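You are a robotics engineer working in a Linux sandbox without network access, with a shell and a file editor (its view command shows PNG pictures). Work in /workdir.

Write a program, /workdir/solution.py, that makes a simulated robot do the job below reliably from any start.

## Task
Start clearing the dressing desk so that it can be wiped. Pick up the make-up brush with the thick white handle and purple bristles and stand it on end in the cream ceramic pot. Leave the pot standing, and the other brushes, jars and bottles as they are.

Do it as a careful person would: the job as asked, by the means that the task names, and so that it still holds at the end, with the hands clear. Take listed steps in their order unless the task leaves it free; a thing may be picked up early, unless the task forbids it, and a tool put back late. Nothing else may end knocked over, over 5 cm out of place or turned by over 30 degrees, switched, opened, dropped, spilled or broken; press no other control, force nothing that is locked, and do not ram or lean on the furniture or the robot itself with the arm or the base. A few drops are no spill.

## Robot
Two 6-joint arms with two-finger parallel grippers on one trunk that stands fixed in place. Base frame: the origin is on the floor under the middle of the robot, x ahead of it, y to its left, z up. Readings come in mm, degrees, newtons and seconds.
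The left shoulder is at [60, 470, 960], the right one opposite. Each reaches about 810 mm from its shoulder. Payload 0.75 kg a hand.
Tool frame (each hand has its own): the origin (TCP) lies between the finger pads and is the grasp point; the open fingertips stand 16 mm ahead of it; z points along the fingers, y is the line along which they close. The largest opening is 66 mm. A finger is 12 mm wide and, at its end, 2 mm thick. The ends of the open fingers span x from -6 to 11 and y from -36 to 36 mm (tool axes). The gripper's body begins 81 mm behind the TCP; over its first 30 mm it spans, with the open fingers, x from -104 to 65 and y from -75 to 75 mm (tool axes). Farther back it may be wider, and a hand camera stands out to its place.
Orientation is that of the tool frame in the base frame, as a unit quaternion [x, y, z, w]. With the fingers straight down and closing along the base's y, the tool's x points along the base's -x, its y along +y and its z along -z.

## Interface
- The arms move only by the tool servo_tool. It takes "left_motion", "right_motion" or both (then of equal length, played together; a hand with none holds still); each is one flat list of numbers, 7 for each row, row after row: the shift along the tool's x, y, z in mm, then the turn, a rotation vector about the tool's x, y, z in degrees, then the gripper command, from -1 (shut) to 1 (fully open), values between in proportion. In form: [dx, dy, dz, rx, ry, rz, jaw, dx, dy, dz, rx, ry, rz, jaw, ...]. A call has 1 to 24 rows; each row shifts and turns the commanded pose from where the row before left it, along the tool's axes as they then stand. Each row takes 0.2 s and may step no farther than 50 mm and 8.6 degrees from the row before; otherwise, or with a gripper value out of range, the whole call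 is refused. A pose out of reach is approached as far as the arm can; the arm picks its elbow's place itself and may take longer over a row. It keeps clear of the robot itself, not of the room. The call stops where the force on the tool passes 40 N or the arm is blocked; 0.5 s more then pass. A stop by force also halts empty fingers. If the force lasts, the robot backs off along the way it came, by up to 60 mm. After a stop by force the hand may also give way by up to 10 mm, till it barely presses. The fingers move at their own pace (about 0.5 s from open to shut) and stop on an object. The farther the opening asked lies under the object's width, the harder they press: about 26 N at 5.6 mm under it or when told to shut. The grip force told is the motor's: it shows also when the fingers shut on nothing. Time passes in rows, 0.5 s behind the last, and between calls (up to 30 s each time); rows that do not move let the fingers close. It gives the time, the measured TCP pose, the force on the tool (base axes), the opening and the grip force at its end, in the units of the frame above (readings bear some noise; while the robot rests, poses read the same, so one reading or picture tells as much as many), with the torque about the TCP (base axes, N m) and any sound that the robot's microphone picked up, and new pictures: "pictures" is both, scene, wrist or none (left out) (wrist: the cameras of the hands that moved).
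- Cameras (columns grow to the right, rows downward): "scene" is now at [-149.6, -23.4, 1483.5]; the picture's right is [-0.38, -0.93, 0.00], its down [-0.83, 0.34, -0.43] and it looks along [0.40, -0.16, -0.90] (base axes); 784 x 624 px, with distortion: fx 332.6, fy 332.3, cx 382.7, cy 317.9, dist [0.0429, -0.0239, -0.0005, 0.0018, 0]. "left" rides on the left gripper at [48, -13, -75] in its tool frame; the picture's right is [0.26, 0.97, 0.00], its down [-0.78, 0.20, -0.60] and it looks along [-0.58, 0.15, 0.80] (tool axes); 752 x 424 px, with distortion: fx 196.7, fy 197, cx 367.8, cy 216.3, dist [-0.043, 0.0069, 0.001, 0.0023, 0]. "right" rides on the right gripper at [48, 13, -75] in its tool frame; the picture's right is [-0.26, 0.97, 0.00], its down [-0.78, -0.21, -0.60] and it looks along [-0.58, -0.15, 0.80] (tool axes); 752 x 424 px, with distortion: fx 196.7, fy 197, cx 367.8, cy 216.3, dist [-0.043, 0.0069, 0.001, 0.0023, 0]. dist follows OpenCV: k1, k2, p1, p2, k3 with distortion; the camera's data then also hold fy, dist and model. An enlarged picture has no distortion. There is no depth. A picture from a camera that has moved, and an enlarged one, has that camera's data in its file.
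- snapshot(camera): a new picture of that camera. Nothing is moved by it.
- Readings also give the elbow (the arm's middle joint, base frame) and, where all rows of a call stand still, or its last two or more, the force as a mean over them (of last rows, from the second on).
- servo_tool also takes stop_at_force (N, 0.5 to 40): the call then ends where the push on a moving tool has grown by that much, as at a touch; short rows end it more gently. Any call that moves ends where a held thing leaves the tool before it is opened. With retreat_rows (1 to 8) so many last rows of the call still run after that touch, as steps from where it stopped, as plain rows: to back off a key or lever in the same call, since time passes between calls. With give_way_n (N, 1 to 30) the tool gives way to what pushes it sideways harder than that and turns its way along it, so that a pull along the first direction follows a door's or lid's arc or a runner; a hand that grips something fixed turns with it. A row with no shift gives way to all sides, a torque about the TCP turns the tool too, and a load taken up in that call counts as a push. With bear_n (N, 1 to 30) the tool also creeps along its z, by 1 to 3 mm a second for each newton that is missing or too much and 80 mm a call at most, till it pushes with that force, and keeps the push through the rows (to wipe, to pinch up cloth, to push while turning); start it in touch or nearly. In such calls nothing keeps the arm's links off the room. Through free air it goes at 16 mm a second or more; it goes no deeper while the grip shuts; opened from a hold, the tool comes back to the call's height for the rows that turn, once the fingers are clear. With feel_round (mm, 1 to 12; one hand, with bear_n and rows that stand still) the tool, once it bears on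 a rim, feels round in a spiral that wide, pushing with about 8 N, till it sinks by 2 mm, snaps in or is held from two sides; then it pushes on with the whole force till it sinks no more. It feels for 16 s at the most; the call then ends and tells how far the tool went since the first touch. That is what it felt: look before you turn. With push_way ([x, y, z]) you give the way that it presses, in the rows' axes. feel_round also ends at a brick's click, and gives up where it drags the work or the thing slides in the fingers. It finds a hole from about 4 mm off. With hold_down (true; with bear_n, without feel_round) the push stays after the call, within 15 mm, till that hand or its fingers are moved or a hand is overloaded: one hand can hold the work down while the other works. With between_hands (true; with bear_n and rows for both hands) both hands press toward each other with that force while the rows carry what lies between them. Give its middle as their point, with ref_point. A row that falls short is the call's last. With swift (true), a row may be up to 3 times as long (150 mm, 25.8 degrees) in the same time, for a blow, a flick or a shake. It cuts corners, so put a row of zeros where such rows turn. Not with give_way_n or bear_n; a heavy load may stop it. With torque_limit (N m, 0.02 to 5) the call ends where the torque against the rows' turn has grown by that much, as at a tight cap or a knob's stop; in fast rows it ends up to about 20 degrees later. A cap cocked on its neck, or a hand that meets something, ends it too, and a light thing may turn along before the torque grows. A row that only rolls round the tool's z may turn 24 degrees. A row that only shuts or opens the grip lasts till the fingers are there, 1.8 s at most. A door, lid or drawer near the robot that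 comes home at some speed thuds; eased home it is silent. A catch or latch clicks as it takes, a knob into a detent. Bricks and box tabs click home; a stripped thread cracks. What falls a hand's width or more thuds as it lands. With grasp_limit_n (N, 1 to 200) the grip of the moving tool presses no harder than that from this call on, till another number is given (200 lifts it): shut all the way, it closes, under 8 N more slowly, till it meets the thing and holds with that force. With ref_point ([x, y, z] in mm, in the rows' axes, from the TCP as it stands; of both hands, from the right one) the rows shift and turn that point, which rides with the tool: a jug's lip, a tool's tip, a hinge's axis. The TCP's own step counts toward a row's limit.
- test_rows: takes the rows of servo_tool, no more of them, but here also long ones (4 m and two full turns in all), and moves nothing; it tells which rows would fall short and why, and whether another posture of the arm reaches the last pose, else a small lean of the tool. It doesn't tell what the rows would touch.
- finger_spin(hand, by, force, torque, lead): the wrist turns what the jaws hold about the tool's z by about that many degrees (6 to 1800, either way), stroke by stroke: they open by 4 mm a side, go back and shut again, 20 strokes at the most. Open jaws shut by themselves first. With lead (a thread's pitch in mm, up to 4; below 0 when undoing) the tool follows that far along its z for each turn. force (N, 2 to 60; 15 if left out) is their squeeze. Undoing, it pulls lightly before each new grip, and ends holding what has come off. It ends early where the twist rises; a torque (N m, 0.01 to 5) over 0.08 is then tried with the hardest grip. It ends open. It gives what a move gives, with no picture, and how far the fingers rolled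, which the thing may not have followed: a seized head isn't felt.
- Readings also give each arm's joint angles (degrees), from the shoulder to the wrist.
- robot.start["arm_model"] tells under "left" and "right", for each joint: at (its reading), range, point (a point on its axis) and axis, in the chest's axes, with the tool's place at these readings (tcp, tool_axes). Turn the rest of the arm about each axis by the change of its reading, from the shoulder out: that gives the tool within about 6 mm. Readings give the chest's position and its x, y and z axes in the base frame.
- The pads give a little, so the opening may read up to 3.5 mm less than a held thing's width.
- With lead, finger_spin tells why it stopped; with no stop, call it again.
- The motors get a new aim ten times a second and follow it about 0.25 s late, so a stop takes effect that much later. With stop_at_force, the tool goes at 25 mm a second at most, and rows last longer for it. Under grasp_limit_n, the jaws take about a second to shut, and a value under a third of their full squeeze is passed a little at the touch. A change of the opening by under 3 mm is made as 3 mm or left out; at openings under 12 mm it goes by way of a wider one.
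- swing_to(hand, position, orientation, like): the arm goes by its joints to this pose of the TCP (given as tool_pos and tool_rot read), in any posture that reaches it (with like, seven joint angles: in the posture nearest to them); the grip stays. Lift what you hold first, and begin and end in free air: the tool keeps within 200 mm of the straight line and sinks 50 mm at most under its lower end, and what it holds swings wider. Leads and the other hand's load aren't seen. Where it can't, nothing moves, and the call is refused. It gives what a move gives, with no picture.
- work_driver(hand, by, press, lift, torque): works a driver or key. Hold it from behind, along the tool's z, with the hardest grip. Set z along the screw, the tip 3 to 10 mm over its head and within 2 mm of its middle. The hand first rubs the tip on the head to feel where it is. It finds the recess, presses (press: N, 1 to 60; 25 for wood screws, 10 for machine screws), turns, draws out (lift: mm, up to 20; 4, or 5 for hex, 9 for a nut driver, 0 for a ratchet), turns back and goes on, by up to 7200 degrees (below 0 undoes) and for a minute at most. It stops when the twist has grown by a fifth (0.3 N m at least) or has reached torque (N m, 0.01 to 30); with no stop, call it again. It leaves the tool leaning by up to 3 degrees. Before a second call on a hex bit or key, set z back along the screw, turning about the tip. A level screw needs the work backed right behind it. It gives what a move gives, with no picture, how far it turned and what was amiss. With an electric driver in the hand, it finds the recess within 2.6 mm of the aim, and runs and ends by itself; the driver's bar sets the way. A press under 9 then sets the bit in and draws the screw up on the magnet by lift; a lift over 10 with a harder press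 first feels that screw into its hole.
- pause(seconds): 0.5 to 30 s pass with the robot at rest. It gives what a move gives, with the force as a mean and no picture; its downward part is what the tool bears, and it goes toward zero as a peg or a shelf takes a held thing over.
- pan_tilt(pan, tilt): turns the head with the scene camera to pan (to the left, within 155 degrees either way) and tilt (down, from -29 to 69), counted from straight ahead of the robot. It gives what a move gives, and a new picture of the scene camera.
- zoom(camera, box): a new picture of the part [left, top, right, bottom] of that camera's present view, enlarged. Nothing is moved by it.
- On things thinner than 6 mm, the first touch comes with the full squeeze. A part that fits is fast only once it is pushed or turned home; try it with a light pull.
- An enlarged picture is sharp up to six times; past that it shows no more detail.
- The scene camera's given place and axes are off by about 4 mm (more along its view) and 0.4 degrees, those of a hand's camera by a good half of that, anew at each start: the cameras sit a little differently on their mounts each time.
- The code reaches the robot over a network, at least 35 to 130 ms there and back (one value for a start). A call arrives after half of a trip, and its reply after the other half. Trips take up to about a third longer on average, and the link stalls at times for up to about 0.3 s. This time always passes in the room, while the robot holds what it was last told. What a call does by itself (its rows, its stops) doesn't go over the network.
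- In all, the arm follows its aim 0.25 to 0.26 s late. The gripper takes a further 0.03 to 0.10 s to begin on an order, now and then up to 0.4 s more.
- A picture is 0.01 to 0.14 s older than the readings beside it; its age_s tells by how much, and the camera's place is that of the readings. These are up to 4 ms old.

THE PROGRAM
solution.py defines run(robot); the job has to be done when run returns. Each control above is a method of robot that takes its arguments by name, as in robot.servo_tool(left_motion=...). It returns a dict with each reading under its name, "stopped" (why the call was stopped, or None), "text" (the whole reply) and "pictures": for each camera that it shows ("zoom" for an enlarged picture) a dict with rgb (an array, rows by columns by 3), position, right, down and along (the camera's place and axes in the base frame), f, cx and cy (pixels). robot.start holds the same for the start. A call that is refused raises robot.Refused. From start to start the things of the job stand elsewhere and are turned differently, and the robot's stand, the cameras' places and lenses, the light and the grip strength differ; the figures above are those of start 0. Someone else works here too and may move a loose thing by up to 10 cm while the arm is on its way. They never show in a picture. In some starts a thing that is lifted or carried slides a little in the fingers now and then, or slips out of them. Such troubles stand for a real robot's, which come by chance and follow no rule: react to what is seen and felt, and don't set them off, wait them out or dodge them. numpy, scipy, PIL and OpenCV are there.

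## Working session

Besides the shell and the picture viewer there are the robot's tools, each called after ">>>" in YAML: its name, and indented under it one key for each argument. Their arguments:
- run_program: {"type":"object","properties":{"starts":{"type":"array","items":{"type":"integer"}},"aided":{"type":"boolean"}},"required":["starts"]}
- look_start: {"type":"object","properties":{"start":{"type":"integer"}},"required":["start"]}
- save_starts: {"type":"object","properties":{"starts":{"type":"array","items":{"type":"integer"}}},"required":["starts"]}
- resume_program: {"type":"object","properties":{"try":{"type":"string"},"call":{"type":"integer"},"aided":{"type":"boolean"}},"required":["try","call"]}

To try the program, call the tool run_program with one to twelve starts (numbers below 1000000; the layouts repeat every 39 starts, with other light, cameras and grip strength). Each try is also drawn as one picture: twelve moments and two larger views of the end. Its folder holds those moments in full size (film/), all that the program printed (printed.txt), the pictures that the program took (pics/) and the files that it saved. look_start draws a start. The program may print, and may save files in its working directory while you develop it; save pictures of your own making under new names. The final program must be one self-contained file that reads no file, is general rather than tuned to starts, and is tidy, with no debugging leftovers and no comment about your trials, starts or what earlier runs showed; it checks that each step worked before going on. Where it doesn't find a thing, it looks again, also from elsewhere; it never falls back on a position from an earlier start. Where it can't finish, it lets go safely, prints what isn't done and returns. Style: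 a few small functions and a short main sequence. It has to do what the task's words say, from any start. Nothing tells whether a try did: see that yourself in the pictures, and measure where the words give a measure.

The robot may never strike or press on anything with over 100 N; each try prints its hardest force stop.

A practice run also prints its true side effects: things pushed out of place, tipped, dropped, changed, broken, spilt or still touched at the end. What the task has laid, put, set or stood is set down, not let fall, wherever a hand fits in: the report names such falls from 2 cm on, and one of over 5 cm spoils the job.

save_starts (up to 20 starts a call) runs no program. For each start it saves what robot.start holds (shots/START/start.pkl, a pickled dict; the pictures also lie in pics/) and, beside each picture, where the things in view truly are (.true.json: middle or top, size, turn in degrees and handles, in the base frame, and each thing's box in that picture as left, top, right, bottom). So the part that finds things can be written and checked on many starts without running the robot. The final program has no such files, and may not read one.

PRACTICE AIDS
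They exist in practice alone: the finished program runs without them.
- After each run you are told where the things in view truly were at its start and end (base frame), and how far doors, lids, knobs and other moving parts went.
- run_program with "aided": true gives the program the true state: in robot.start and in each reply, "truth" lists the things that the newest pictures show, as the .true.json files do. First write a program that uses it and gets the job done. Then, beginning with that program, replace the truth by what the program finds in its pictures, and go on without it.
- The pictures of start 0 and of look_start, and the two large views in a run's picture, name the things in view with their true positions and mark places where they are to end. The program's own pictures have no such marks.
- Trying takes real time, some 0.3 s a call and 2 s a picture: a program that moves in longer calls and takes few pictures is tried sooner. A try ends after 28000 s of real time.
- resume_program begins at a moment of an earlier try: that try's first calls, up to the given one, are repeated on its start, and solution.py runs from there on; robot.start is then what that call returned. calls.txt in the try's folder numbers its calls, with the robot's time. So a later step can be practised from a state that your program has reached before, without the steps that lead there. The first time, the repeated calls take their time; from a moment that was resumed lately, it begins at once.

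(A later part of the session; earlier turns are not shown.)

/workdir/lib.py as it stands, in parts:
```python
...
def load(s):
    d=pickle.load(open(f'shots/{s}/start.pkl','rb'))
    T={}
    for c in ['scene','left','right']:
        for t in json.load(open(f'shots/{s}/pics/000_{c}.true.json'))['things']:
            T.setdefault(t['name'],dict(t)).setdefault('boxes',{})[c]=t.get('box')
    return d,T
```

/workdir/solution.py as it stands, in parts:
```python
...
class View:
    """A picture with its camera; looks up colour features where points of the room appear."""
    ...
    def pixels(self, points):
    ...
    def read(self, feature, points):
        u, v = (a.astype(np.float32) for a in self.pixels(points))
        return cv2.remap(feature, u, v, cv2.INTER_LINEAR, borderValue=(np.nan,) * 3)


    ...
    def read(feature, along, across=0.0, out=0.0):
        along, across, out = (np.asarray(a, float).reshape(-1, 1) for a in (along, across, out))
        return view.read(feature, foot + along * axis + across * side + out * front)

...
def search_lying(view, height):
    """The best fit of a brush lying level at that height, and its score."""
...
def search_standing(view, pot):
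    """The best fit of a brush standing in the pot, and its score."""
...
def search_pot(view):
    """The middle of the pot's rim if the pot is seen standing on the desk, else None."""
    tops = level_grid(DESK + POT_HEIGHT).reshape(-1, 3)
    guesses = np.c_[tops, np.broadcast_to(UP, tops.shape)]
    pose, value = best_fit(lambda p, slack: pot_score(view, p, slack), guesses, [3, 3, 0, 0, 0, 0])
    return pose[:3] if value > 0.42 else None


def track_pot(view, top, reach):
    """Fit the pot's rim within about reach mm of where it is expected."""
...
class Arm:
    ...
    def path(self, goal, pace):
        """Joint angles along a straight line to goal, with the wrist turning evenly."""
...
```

```bash
cd /workdir && for d in runs/023_* runs/024_*; do echo "$d: $(cat $d/printed.txt | tr '\n' '|')"; done; cat runs/024_start31002/calls.txt | cut -c1-170; ls runs/024_start31002 runs/024_start31002/pics
```

```text
runs/023_start20011: The brush stands in the pot.|
runs/024_start108113: The brush stands in the pot.|
runs/024_start219127: The brush stands in the pot.|
runs/024_start31002: The brush stands in the pot.|
runs/024_start330149: The brush stands in the pot.|
runs/024_start42017: The brush stands in the pot.|
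runs/024_start441161: The brush stands in the pot.|
runs/024_start53029: The brush stands in the pot.|
runs/024_start552178: The brush stands in the pot.|
runs/024_start64048: The brush stands in the pot.|
runs/024_start75063: The brush stands in the pot.|
runs/024_start86071: The brush stands in the pot.|
runs/024_start97094: The brush stands in the pot.|
1 1.4 s servo_tool
2 2.7 s servo_tool
3 2.8 s snapshot
4 4.2 s servo_tool
5 6.4 s servo_tool
6 6.4 s snapshot
7 7.8 s pan_tilt
8 8.0 s zoom
9 15.1 s servo_tool
10 16.8 s servo_tool
11 18.4 s servo_tool
12 18.4 s snapshot
13 20.4 s servo_tool
14 21.1 s servo_tool
15 21.9 s servo_tool
16 21.9 s snapshot
17 23.1 s servo_tool
18 23.8 s servo_tool
19 24.6 s servo_tool
20 24.7 s snapshot
21 25.8 s servo_tool
22 26.6 s servo_tool
23 27.9 s servo_tool
24 29.1 s servo_tool
25 31.2 s servo_tool
26 33.8 s servo_tool
27 35.9 s servo_tool
28 36.0 s snapshot
29 38.6 s servo_tool
30 38.6 s snapshot
31 40.2 s servo_tool
32 40.9 s servo_tool
33 41.0 s snapshot
34 42.3 s servo_tool
35 43.1 s servo_tool
36 43.1 s snapshot
37 44.2 s servo_tool
38 44.3 s snapshot
39 45.2 s servo_tool
40 46.5 s servo_tool
41 47.3 s servo_tool
42 48.6 s servo_tool
43 50.4 s servo_tool
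44 51.5 s servo_tool
45 53.5 s servo_tool
46 54.8 s servo_tool
47 57.4 s servo_tool
48 57.4 s snapshot
49 58.7 s servo_tool
50 58.8 s snapshot
51 60.6 s servo_tool
52 62.4 s servo_tool
53 62.4 s snapshot
54 64.5 s servo_tool
55 65.3 s servo_tool
56 66.7 s servo_tool
57 68.2 s servo_tool
58 69.7 s servo_tool
59 71.9 s servo_tool
60 72.9 s pan_tilt
61 73.1 s zoom
62 80.3 s servo_tool
63 81.7 s servo_tool
64 81.7 s snapshot
65 84.3 s servo_tool
66 89.4 s servo_tool
67 89.5 s snapshot
68 94.5 s servo_tool
runs/024_start31002:
calls.txt
film
film.png
pics
printed.txt
solution.py

runs/024_start31002/pics:
000_left.json
000_left.png
000_right.json
000_right.png
000_scene.json
000_scene.png
003_right.json
003_right.png
007_left.json
007_left.png
008_scene.json
008_scene.png
009_zoom.json
009_zoom.png
014_left.json
014_left.png
019_left.json
019_left.png
023_left.json
023_left.png
033_left.json
033_left.png
036_right.json
036_right.png
039_right.json
039_right.png
042_right.json
042_right.png
045_right.json
045_right.png
057_right.json
057_right.png
059_right.json
059_right.png
063_right.json
063_right.png
071_scene.json
071_scene.png
072_zoom.json
072_zoom.png
076_left.json
076_left.png
080_right.json
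080_right.png
```

View /workdir/runs/024_start31002/film.png

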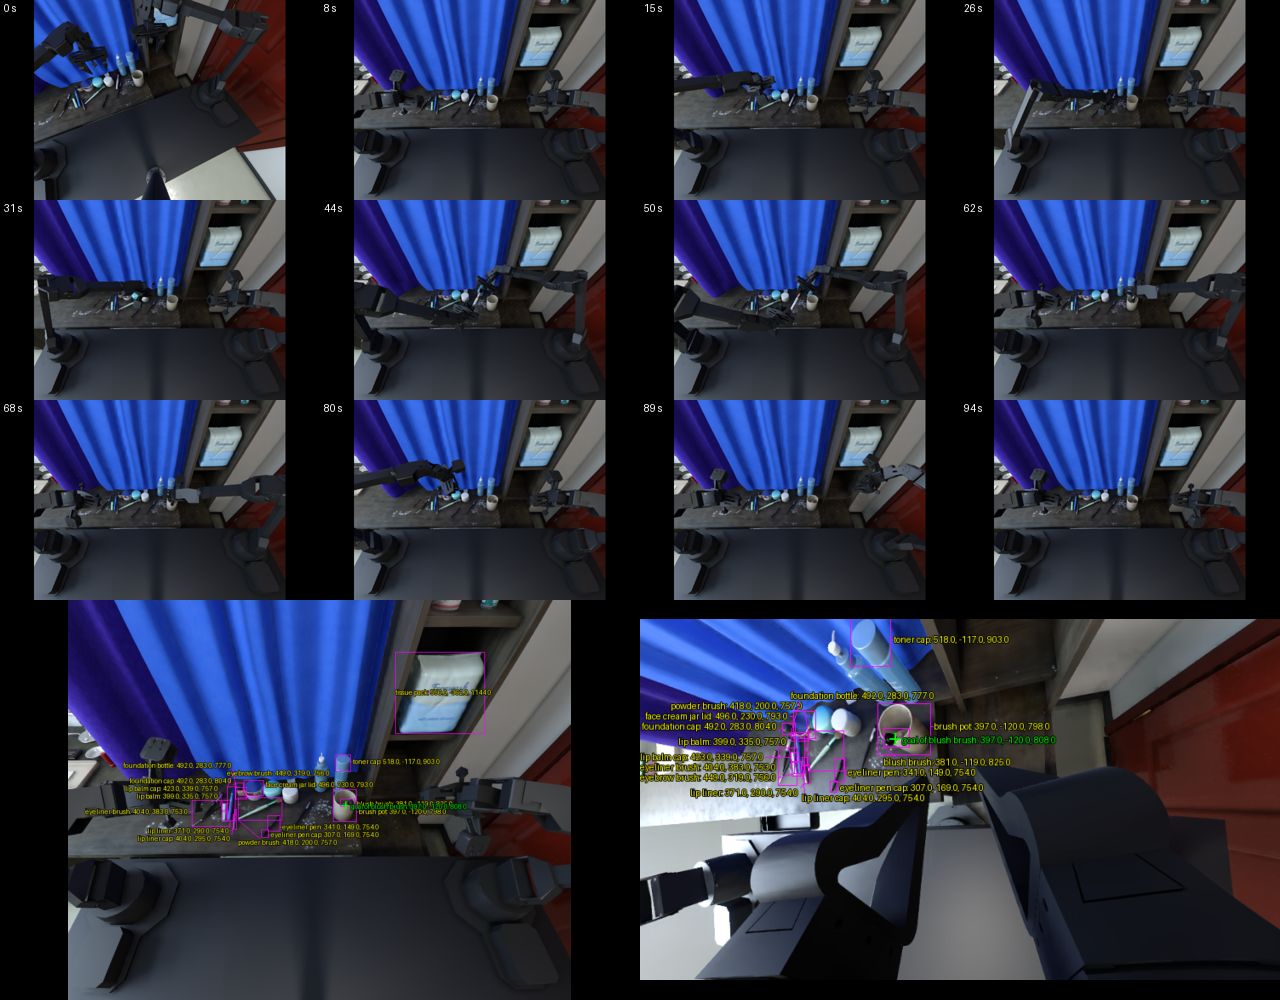

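```bash
cd /workdir && python3 - <<'E'
import json,numpy as np,cv2,importlib.util,os
from PIL import Image
spec=importlib.util.spec_from_file_location('s','solution.py'); s=importlib.util.module_from_spec(spec); spec.loader.exec_module(s)
print(open('lib.py').read()[:1500])
d='runs/024_start31002/pics/'
print(json.load(open(d+'072_zoom.json')))
print(json.load(open(d+'076_left.json')))
ims=[Image.open(d+n+'.png') for n in ('072_zoom','076_left','080_right')]
print([i.size for i in ims])
W=max(ims[0].size[0],1504)
m=Image.new('RGB',(W,ims[0].size[1]+424)); m.paste(ims[0],(0,0)); m.paste(ims[1],(0,ims[0].size[1])); m.paste(ims[2],(752,ims[0].size[1])); m.save('pics/chk31002.png')
E
```

```text
import pickle, json, numpy as np, cv2
def load(s):
    d=pickle.load(open(f'shots/{s}/start.pkl','rb'))
    T={}
    for c in ['scene','left','right']:
        for t in json.load(open(f'shots/{s}/pics/000_{c}.true.json'))['things']:
            T.setdefault(t['name'],dict(t)).setdefault('boxes',{})[c]=t.get('box')
    return d,T

{'position': [-131.1, -0.1, 1498.4], 'right': [-0.0018, -1.0, 0.0], 'down': [-0.7885, 0.0014, -0.6151], 'along': [0.6151, -0.0011, -0.7885], 'f': 872.8, 'cx': 394.5, 'cy': 280.2, 'age_s': 0.037}
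{'position': [256.3, 131.3, 1098.2], 'right': [0.65, 0.7437, -0.156], 'down': [0.3612, -0.1219, 0.9245], 'along': [0.6686, -0.6573, -0.3478], 'f': 196.7, 'cx': 367.8, 'cy': 216.3, 'fy': 197.0, 'dist': [-0.043, 0.0069, 0.001, 0.0023, 0], 'model': 'radial', 'age_s': 0.053}
[(784, 630), (752, 424), (752, 424)]
```

View /workdir/pics/chk31002.png

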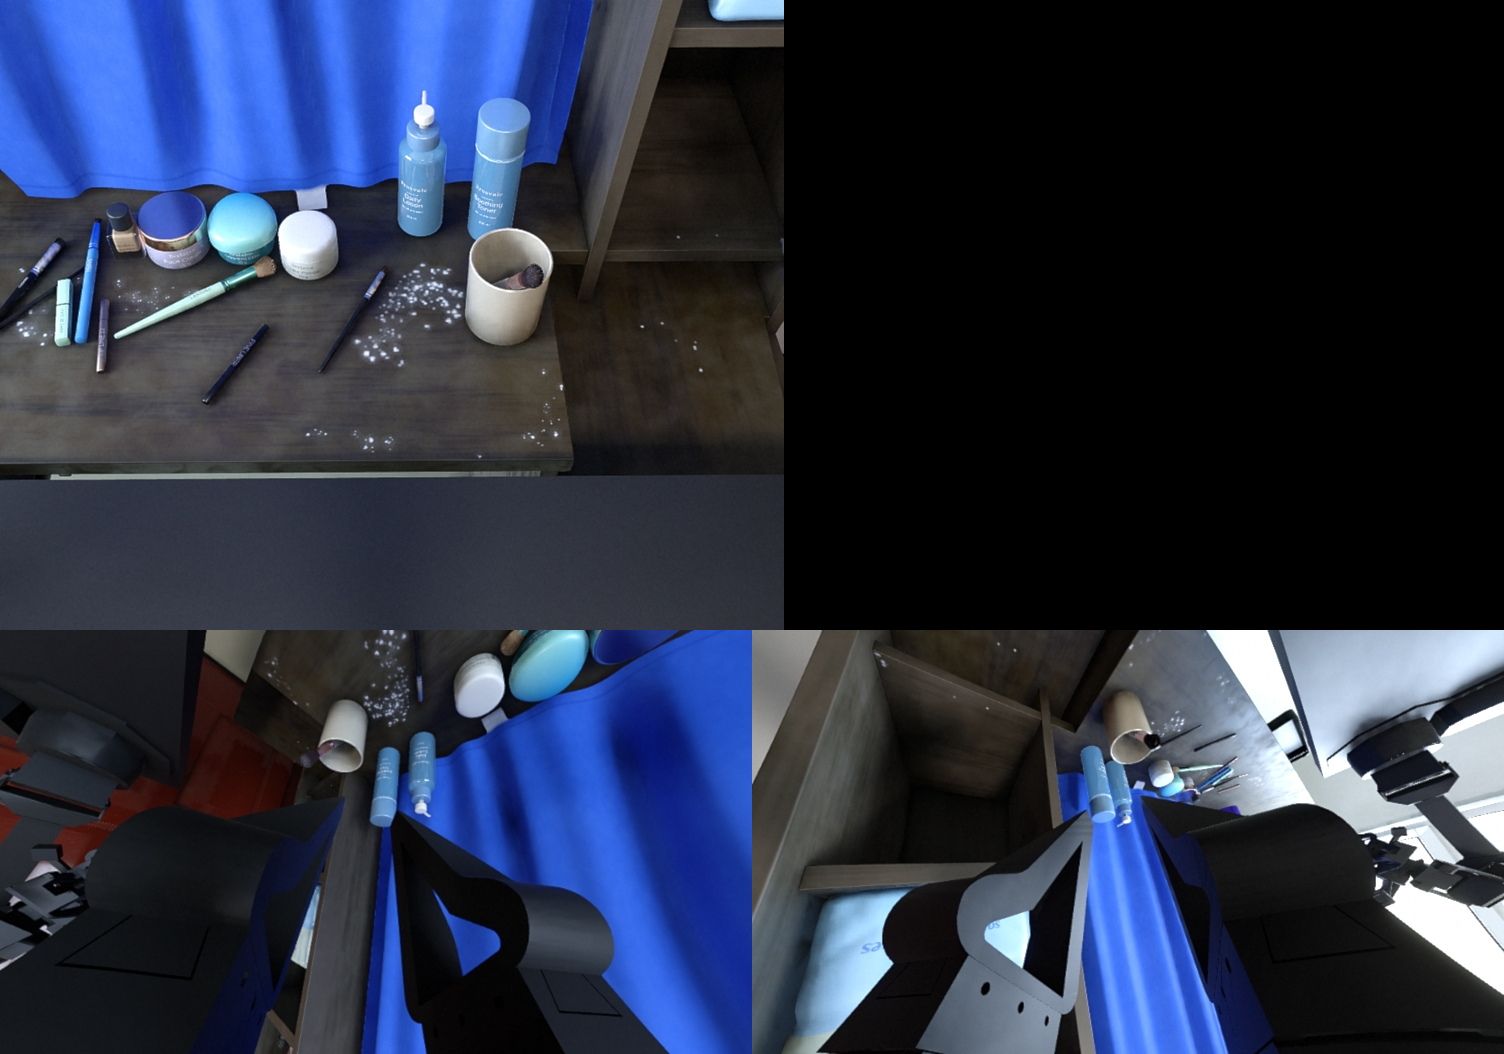

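```bash
cd /workdir && cat > t16.py <<'E'
import json,glob,numpy as np,cv2,importlib.util,os
from PIL import Image
spec=importlib.util.spec_from_file_location('s','solution.py'); s=importlib.util.module_from_spec(spec); spec.loader.exec_module(s)
np.set_printoptions(suppress=True,precision=0)
def V(p):
    c=json.load(open(p[:-4]+'.json')); c['rgb']=np.array(Image.open(p).convert('RGB')); return s.View(c)
tiles=[]
for d in sorted(glob.glob('runs/023_*')+glob.glob('runs/024_*')):
    zs=sorted(glob.glob(d+'/pics/*zoom.png'))
    later=[p for p in sorted(glob.glob(d+'/pics/*.png')) if p>zs[-1]]
    out=d[9:]
    for p in zs+later:
        v=V(p)
        if 'zoom' in p: pot=s.search_pot(v)
        a=s.search_lying(v,s.DESK)[1]; b=s.search_lying(v,pot[2])[1]; c=s.search_standing(v,s.track_pot(v,pot,20)[0])[1]
        out+=f' | {os.path.basename(p)[4:-4]} desk {a:.2f} rim {b:.2f} stand {c:.2f}'
    print(out)
    v=V(zs[-1]); u,w=v.pixels(pot); im=Image.open(zs[-1]).crop((int(u)-90,int(w)-120,int(u)+90,int(w)+110)).resize((270,345)); tiles.append(im)
m=Image.new('RGB',(270*5,345*3))
for i,t in enumerate(tiles): m.paste(t,(270*(i%5),345*(i//5)))
m.save('pics/ends024.png')
E
python3 t16.py
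```

```text
start20011 | zoom desk 0.85 rim 0.75 stand 0.50 | zoom desk 0.59 rim 0.55 stand 0.70
start108113 | zoom desk 0.86 rim 0.77 stand 0.48 | zoom desk 0.61 rim 0.58 stand 0.71
start219127 | zoom desk 0.90 rim 0.77 stand 0.50 | zoom desk 0.55 rim 0.58 stand 0.74
start31002 | zoom desk 0.86 rim 0.78 stand 0.43 | zoom desk 0.61 rim 0.58 stand 0.56 | left desk 0.54 rim 0.56 stand 0.60 | right desk 0.46 rim 0.62 stand 0.62
start330149 | zoom desk 0.89 rim 0.76 stand 0.52 | zoom desk 0.55 rim 0.60 stand 0.75
start42017 | zoom desk 0.89 rim 0.78 stand 0.50 | zoom desk 0.57 rim 0.60 stand 0.70
start441161 | zoom desk 0.88 rim 0.76 stand 0.55 | zoom desk 0.56 rim 0.59 stand 0.67
start53029 | zoom desk 0.90 rim 0.79 stand 0.48 | zoom desk 0.59 rim 0.58 stand 0.71
start552178 | zoom desk 0.83 rim 0.77 stand 0.49 | zoom desk 0.58 rim 0.59 stand 0.77
start64048 | zoom desk 0.88 rim 0.77 stand 0.48 | zoom desk 0.60 rim 0.57 stand 0.76
start75063 | zoom desk 0.91 rim 0.74 stand 0.44 | zoom desk 0.57 rim 0.59 stand 0.73
start86071 | zoom desk 0.86 rim 0.79 stand 0.45 | zoom desk 0.61 rim 0.57 stand 0.73
start97094 | zoom desk 0.88 rim 0.76 stand 0.51 | zoom desk 0.62 rim 0.66 stand 0.75
```

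View /workdir/pics/ends024.png

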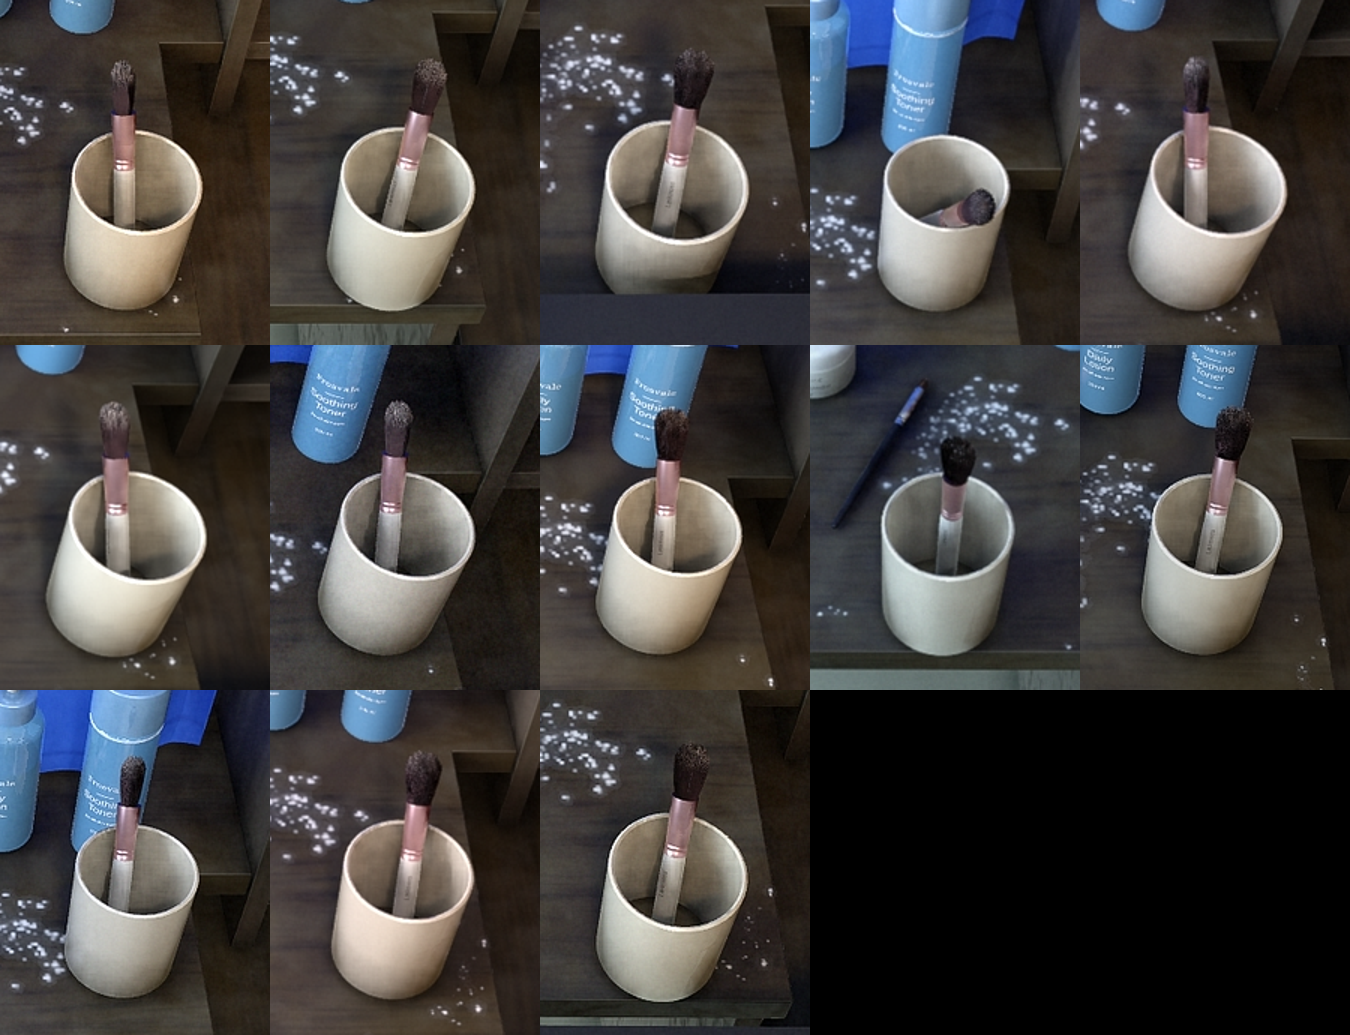

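```bash
cd /workdir && python3 -c "
done={s%39 for s in [20011,31002,42017,53029,64048,75063,86071,97094,108113,219127,330149,441161,552178]}
rest=[l for l in range(39) if l not in done]
print(len(done),[39*(15000+371*i)+l for i,l in enumerate(rest)])"; md5sum solution.py runs/024_start31002/solution.py
```

```text
12 [585000, 599470, 613940, 628410, 642882, 657352, 671822, 686292, 700763, 715233, 729703, 744174, 758645, 773115, 787585, 802055, 816525, 830995, 845466, 859937, 874409, 888879, 903349, 917820, 932290, 946760, 961232]
afe9575ac06f2fe02be82cd19ee85290  solution.py
afe9575ac06f2fe02be82cd19ee85290  runs/024_start31002/solution.py
```

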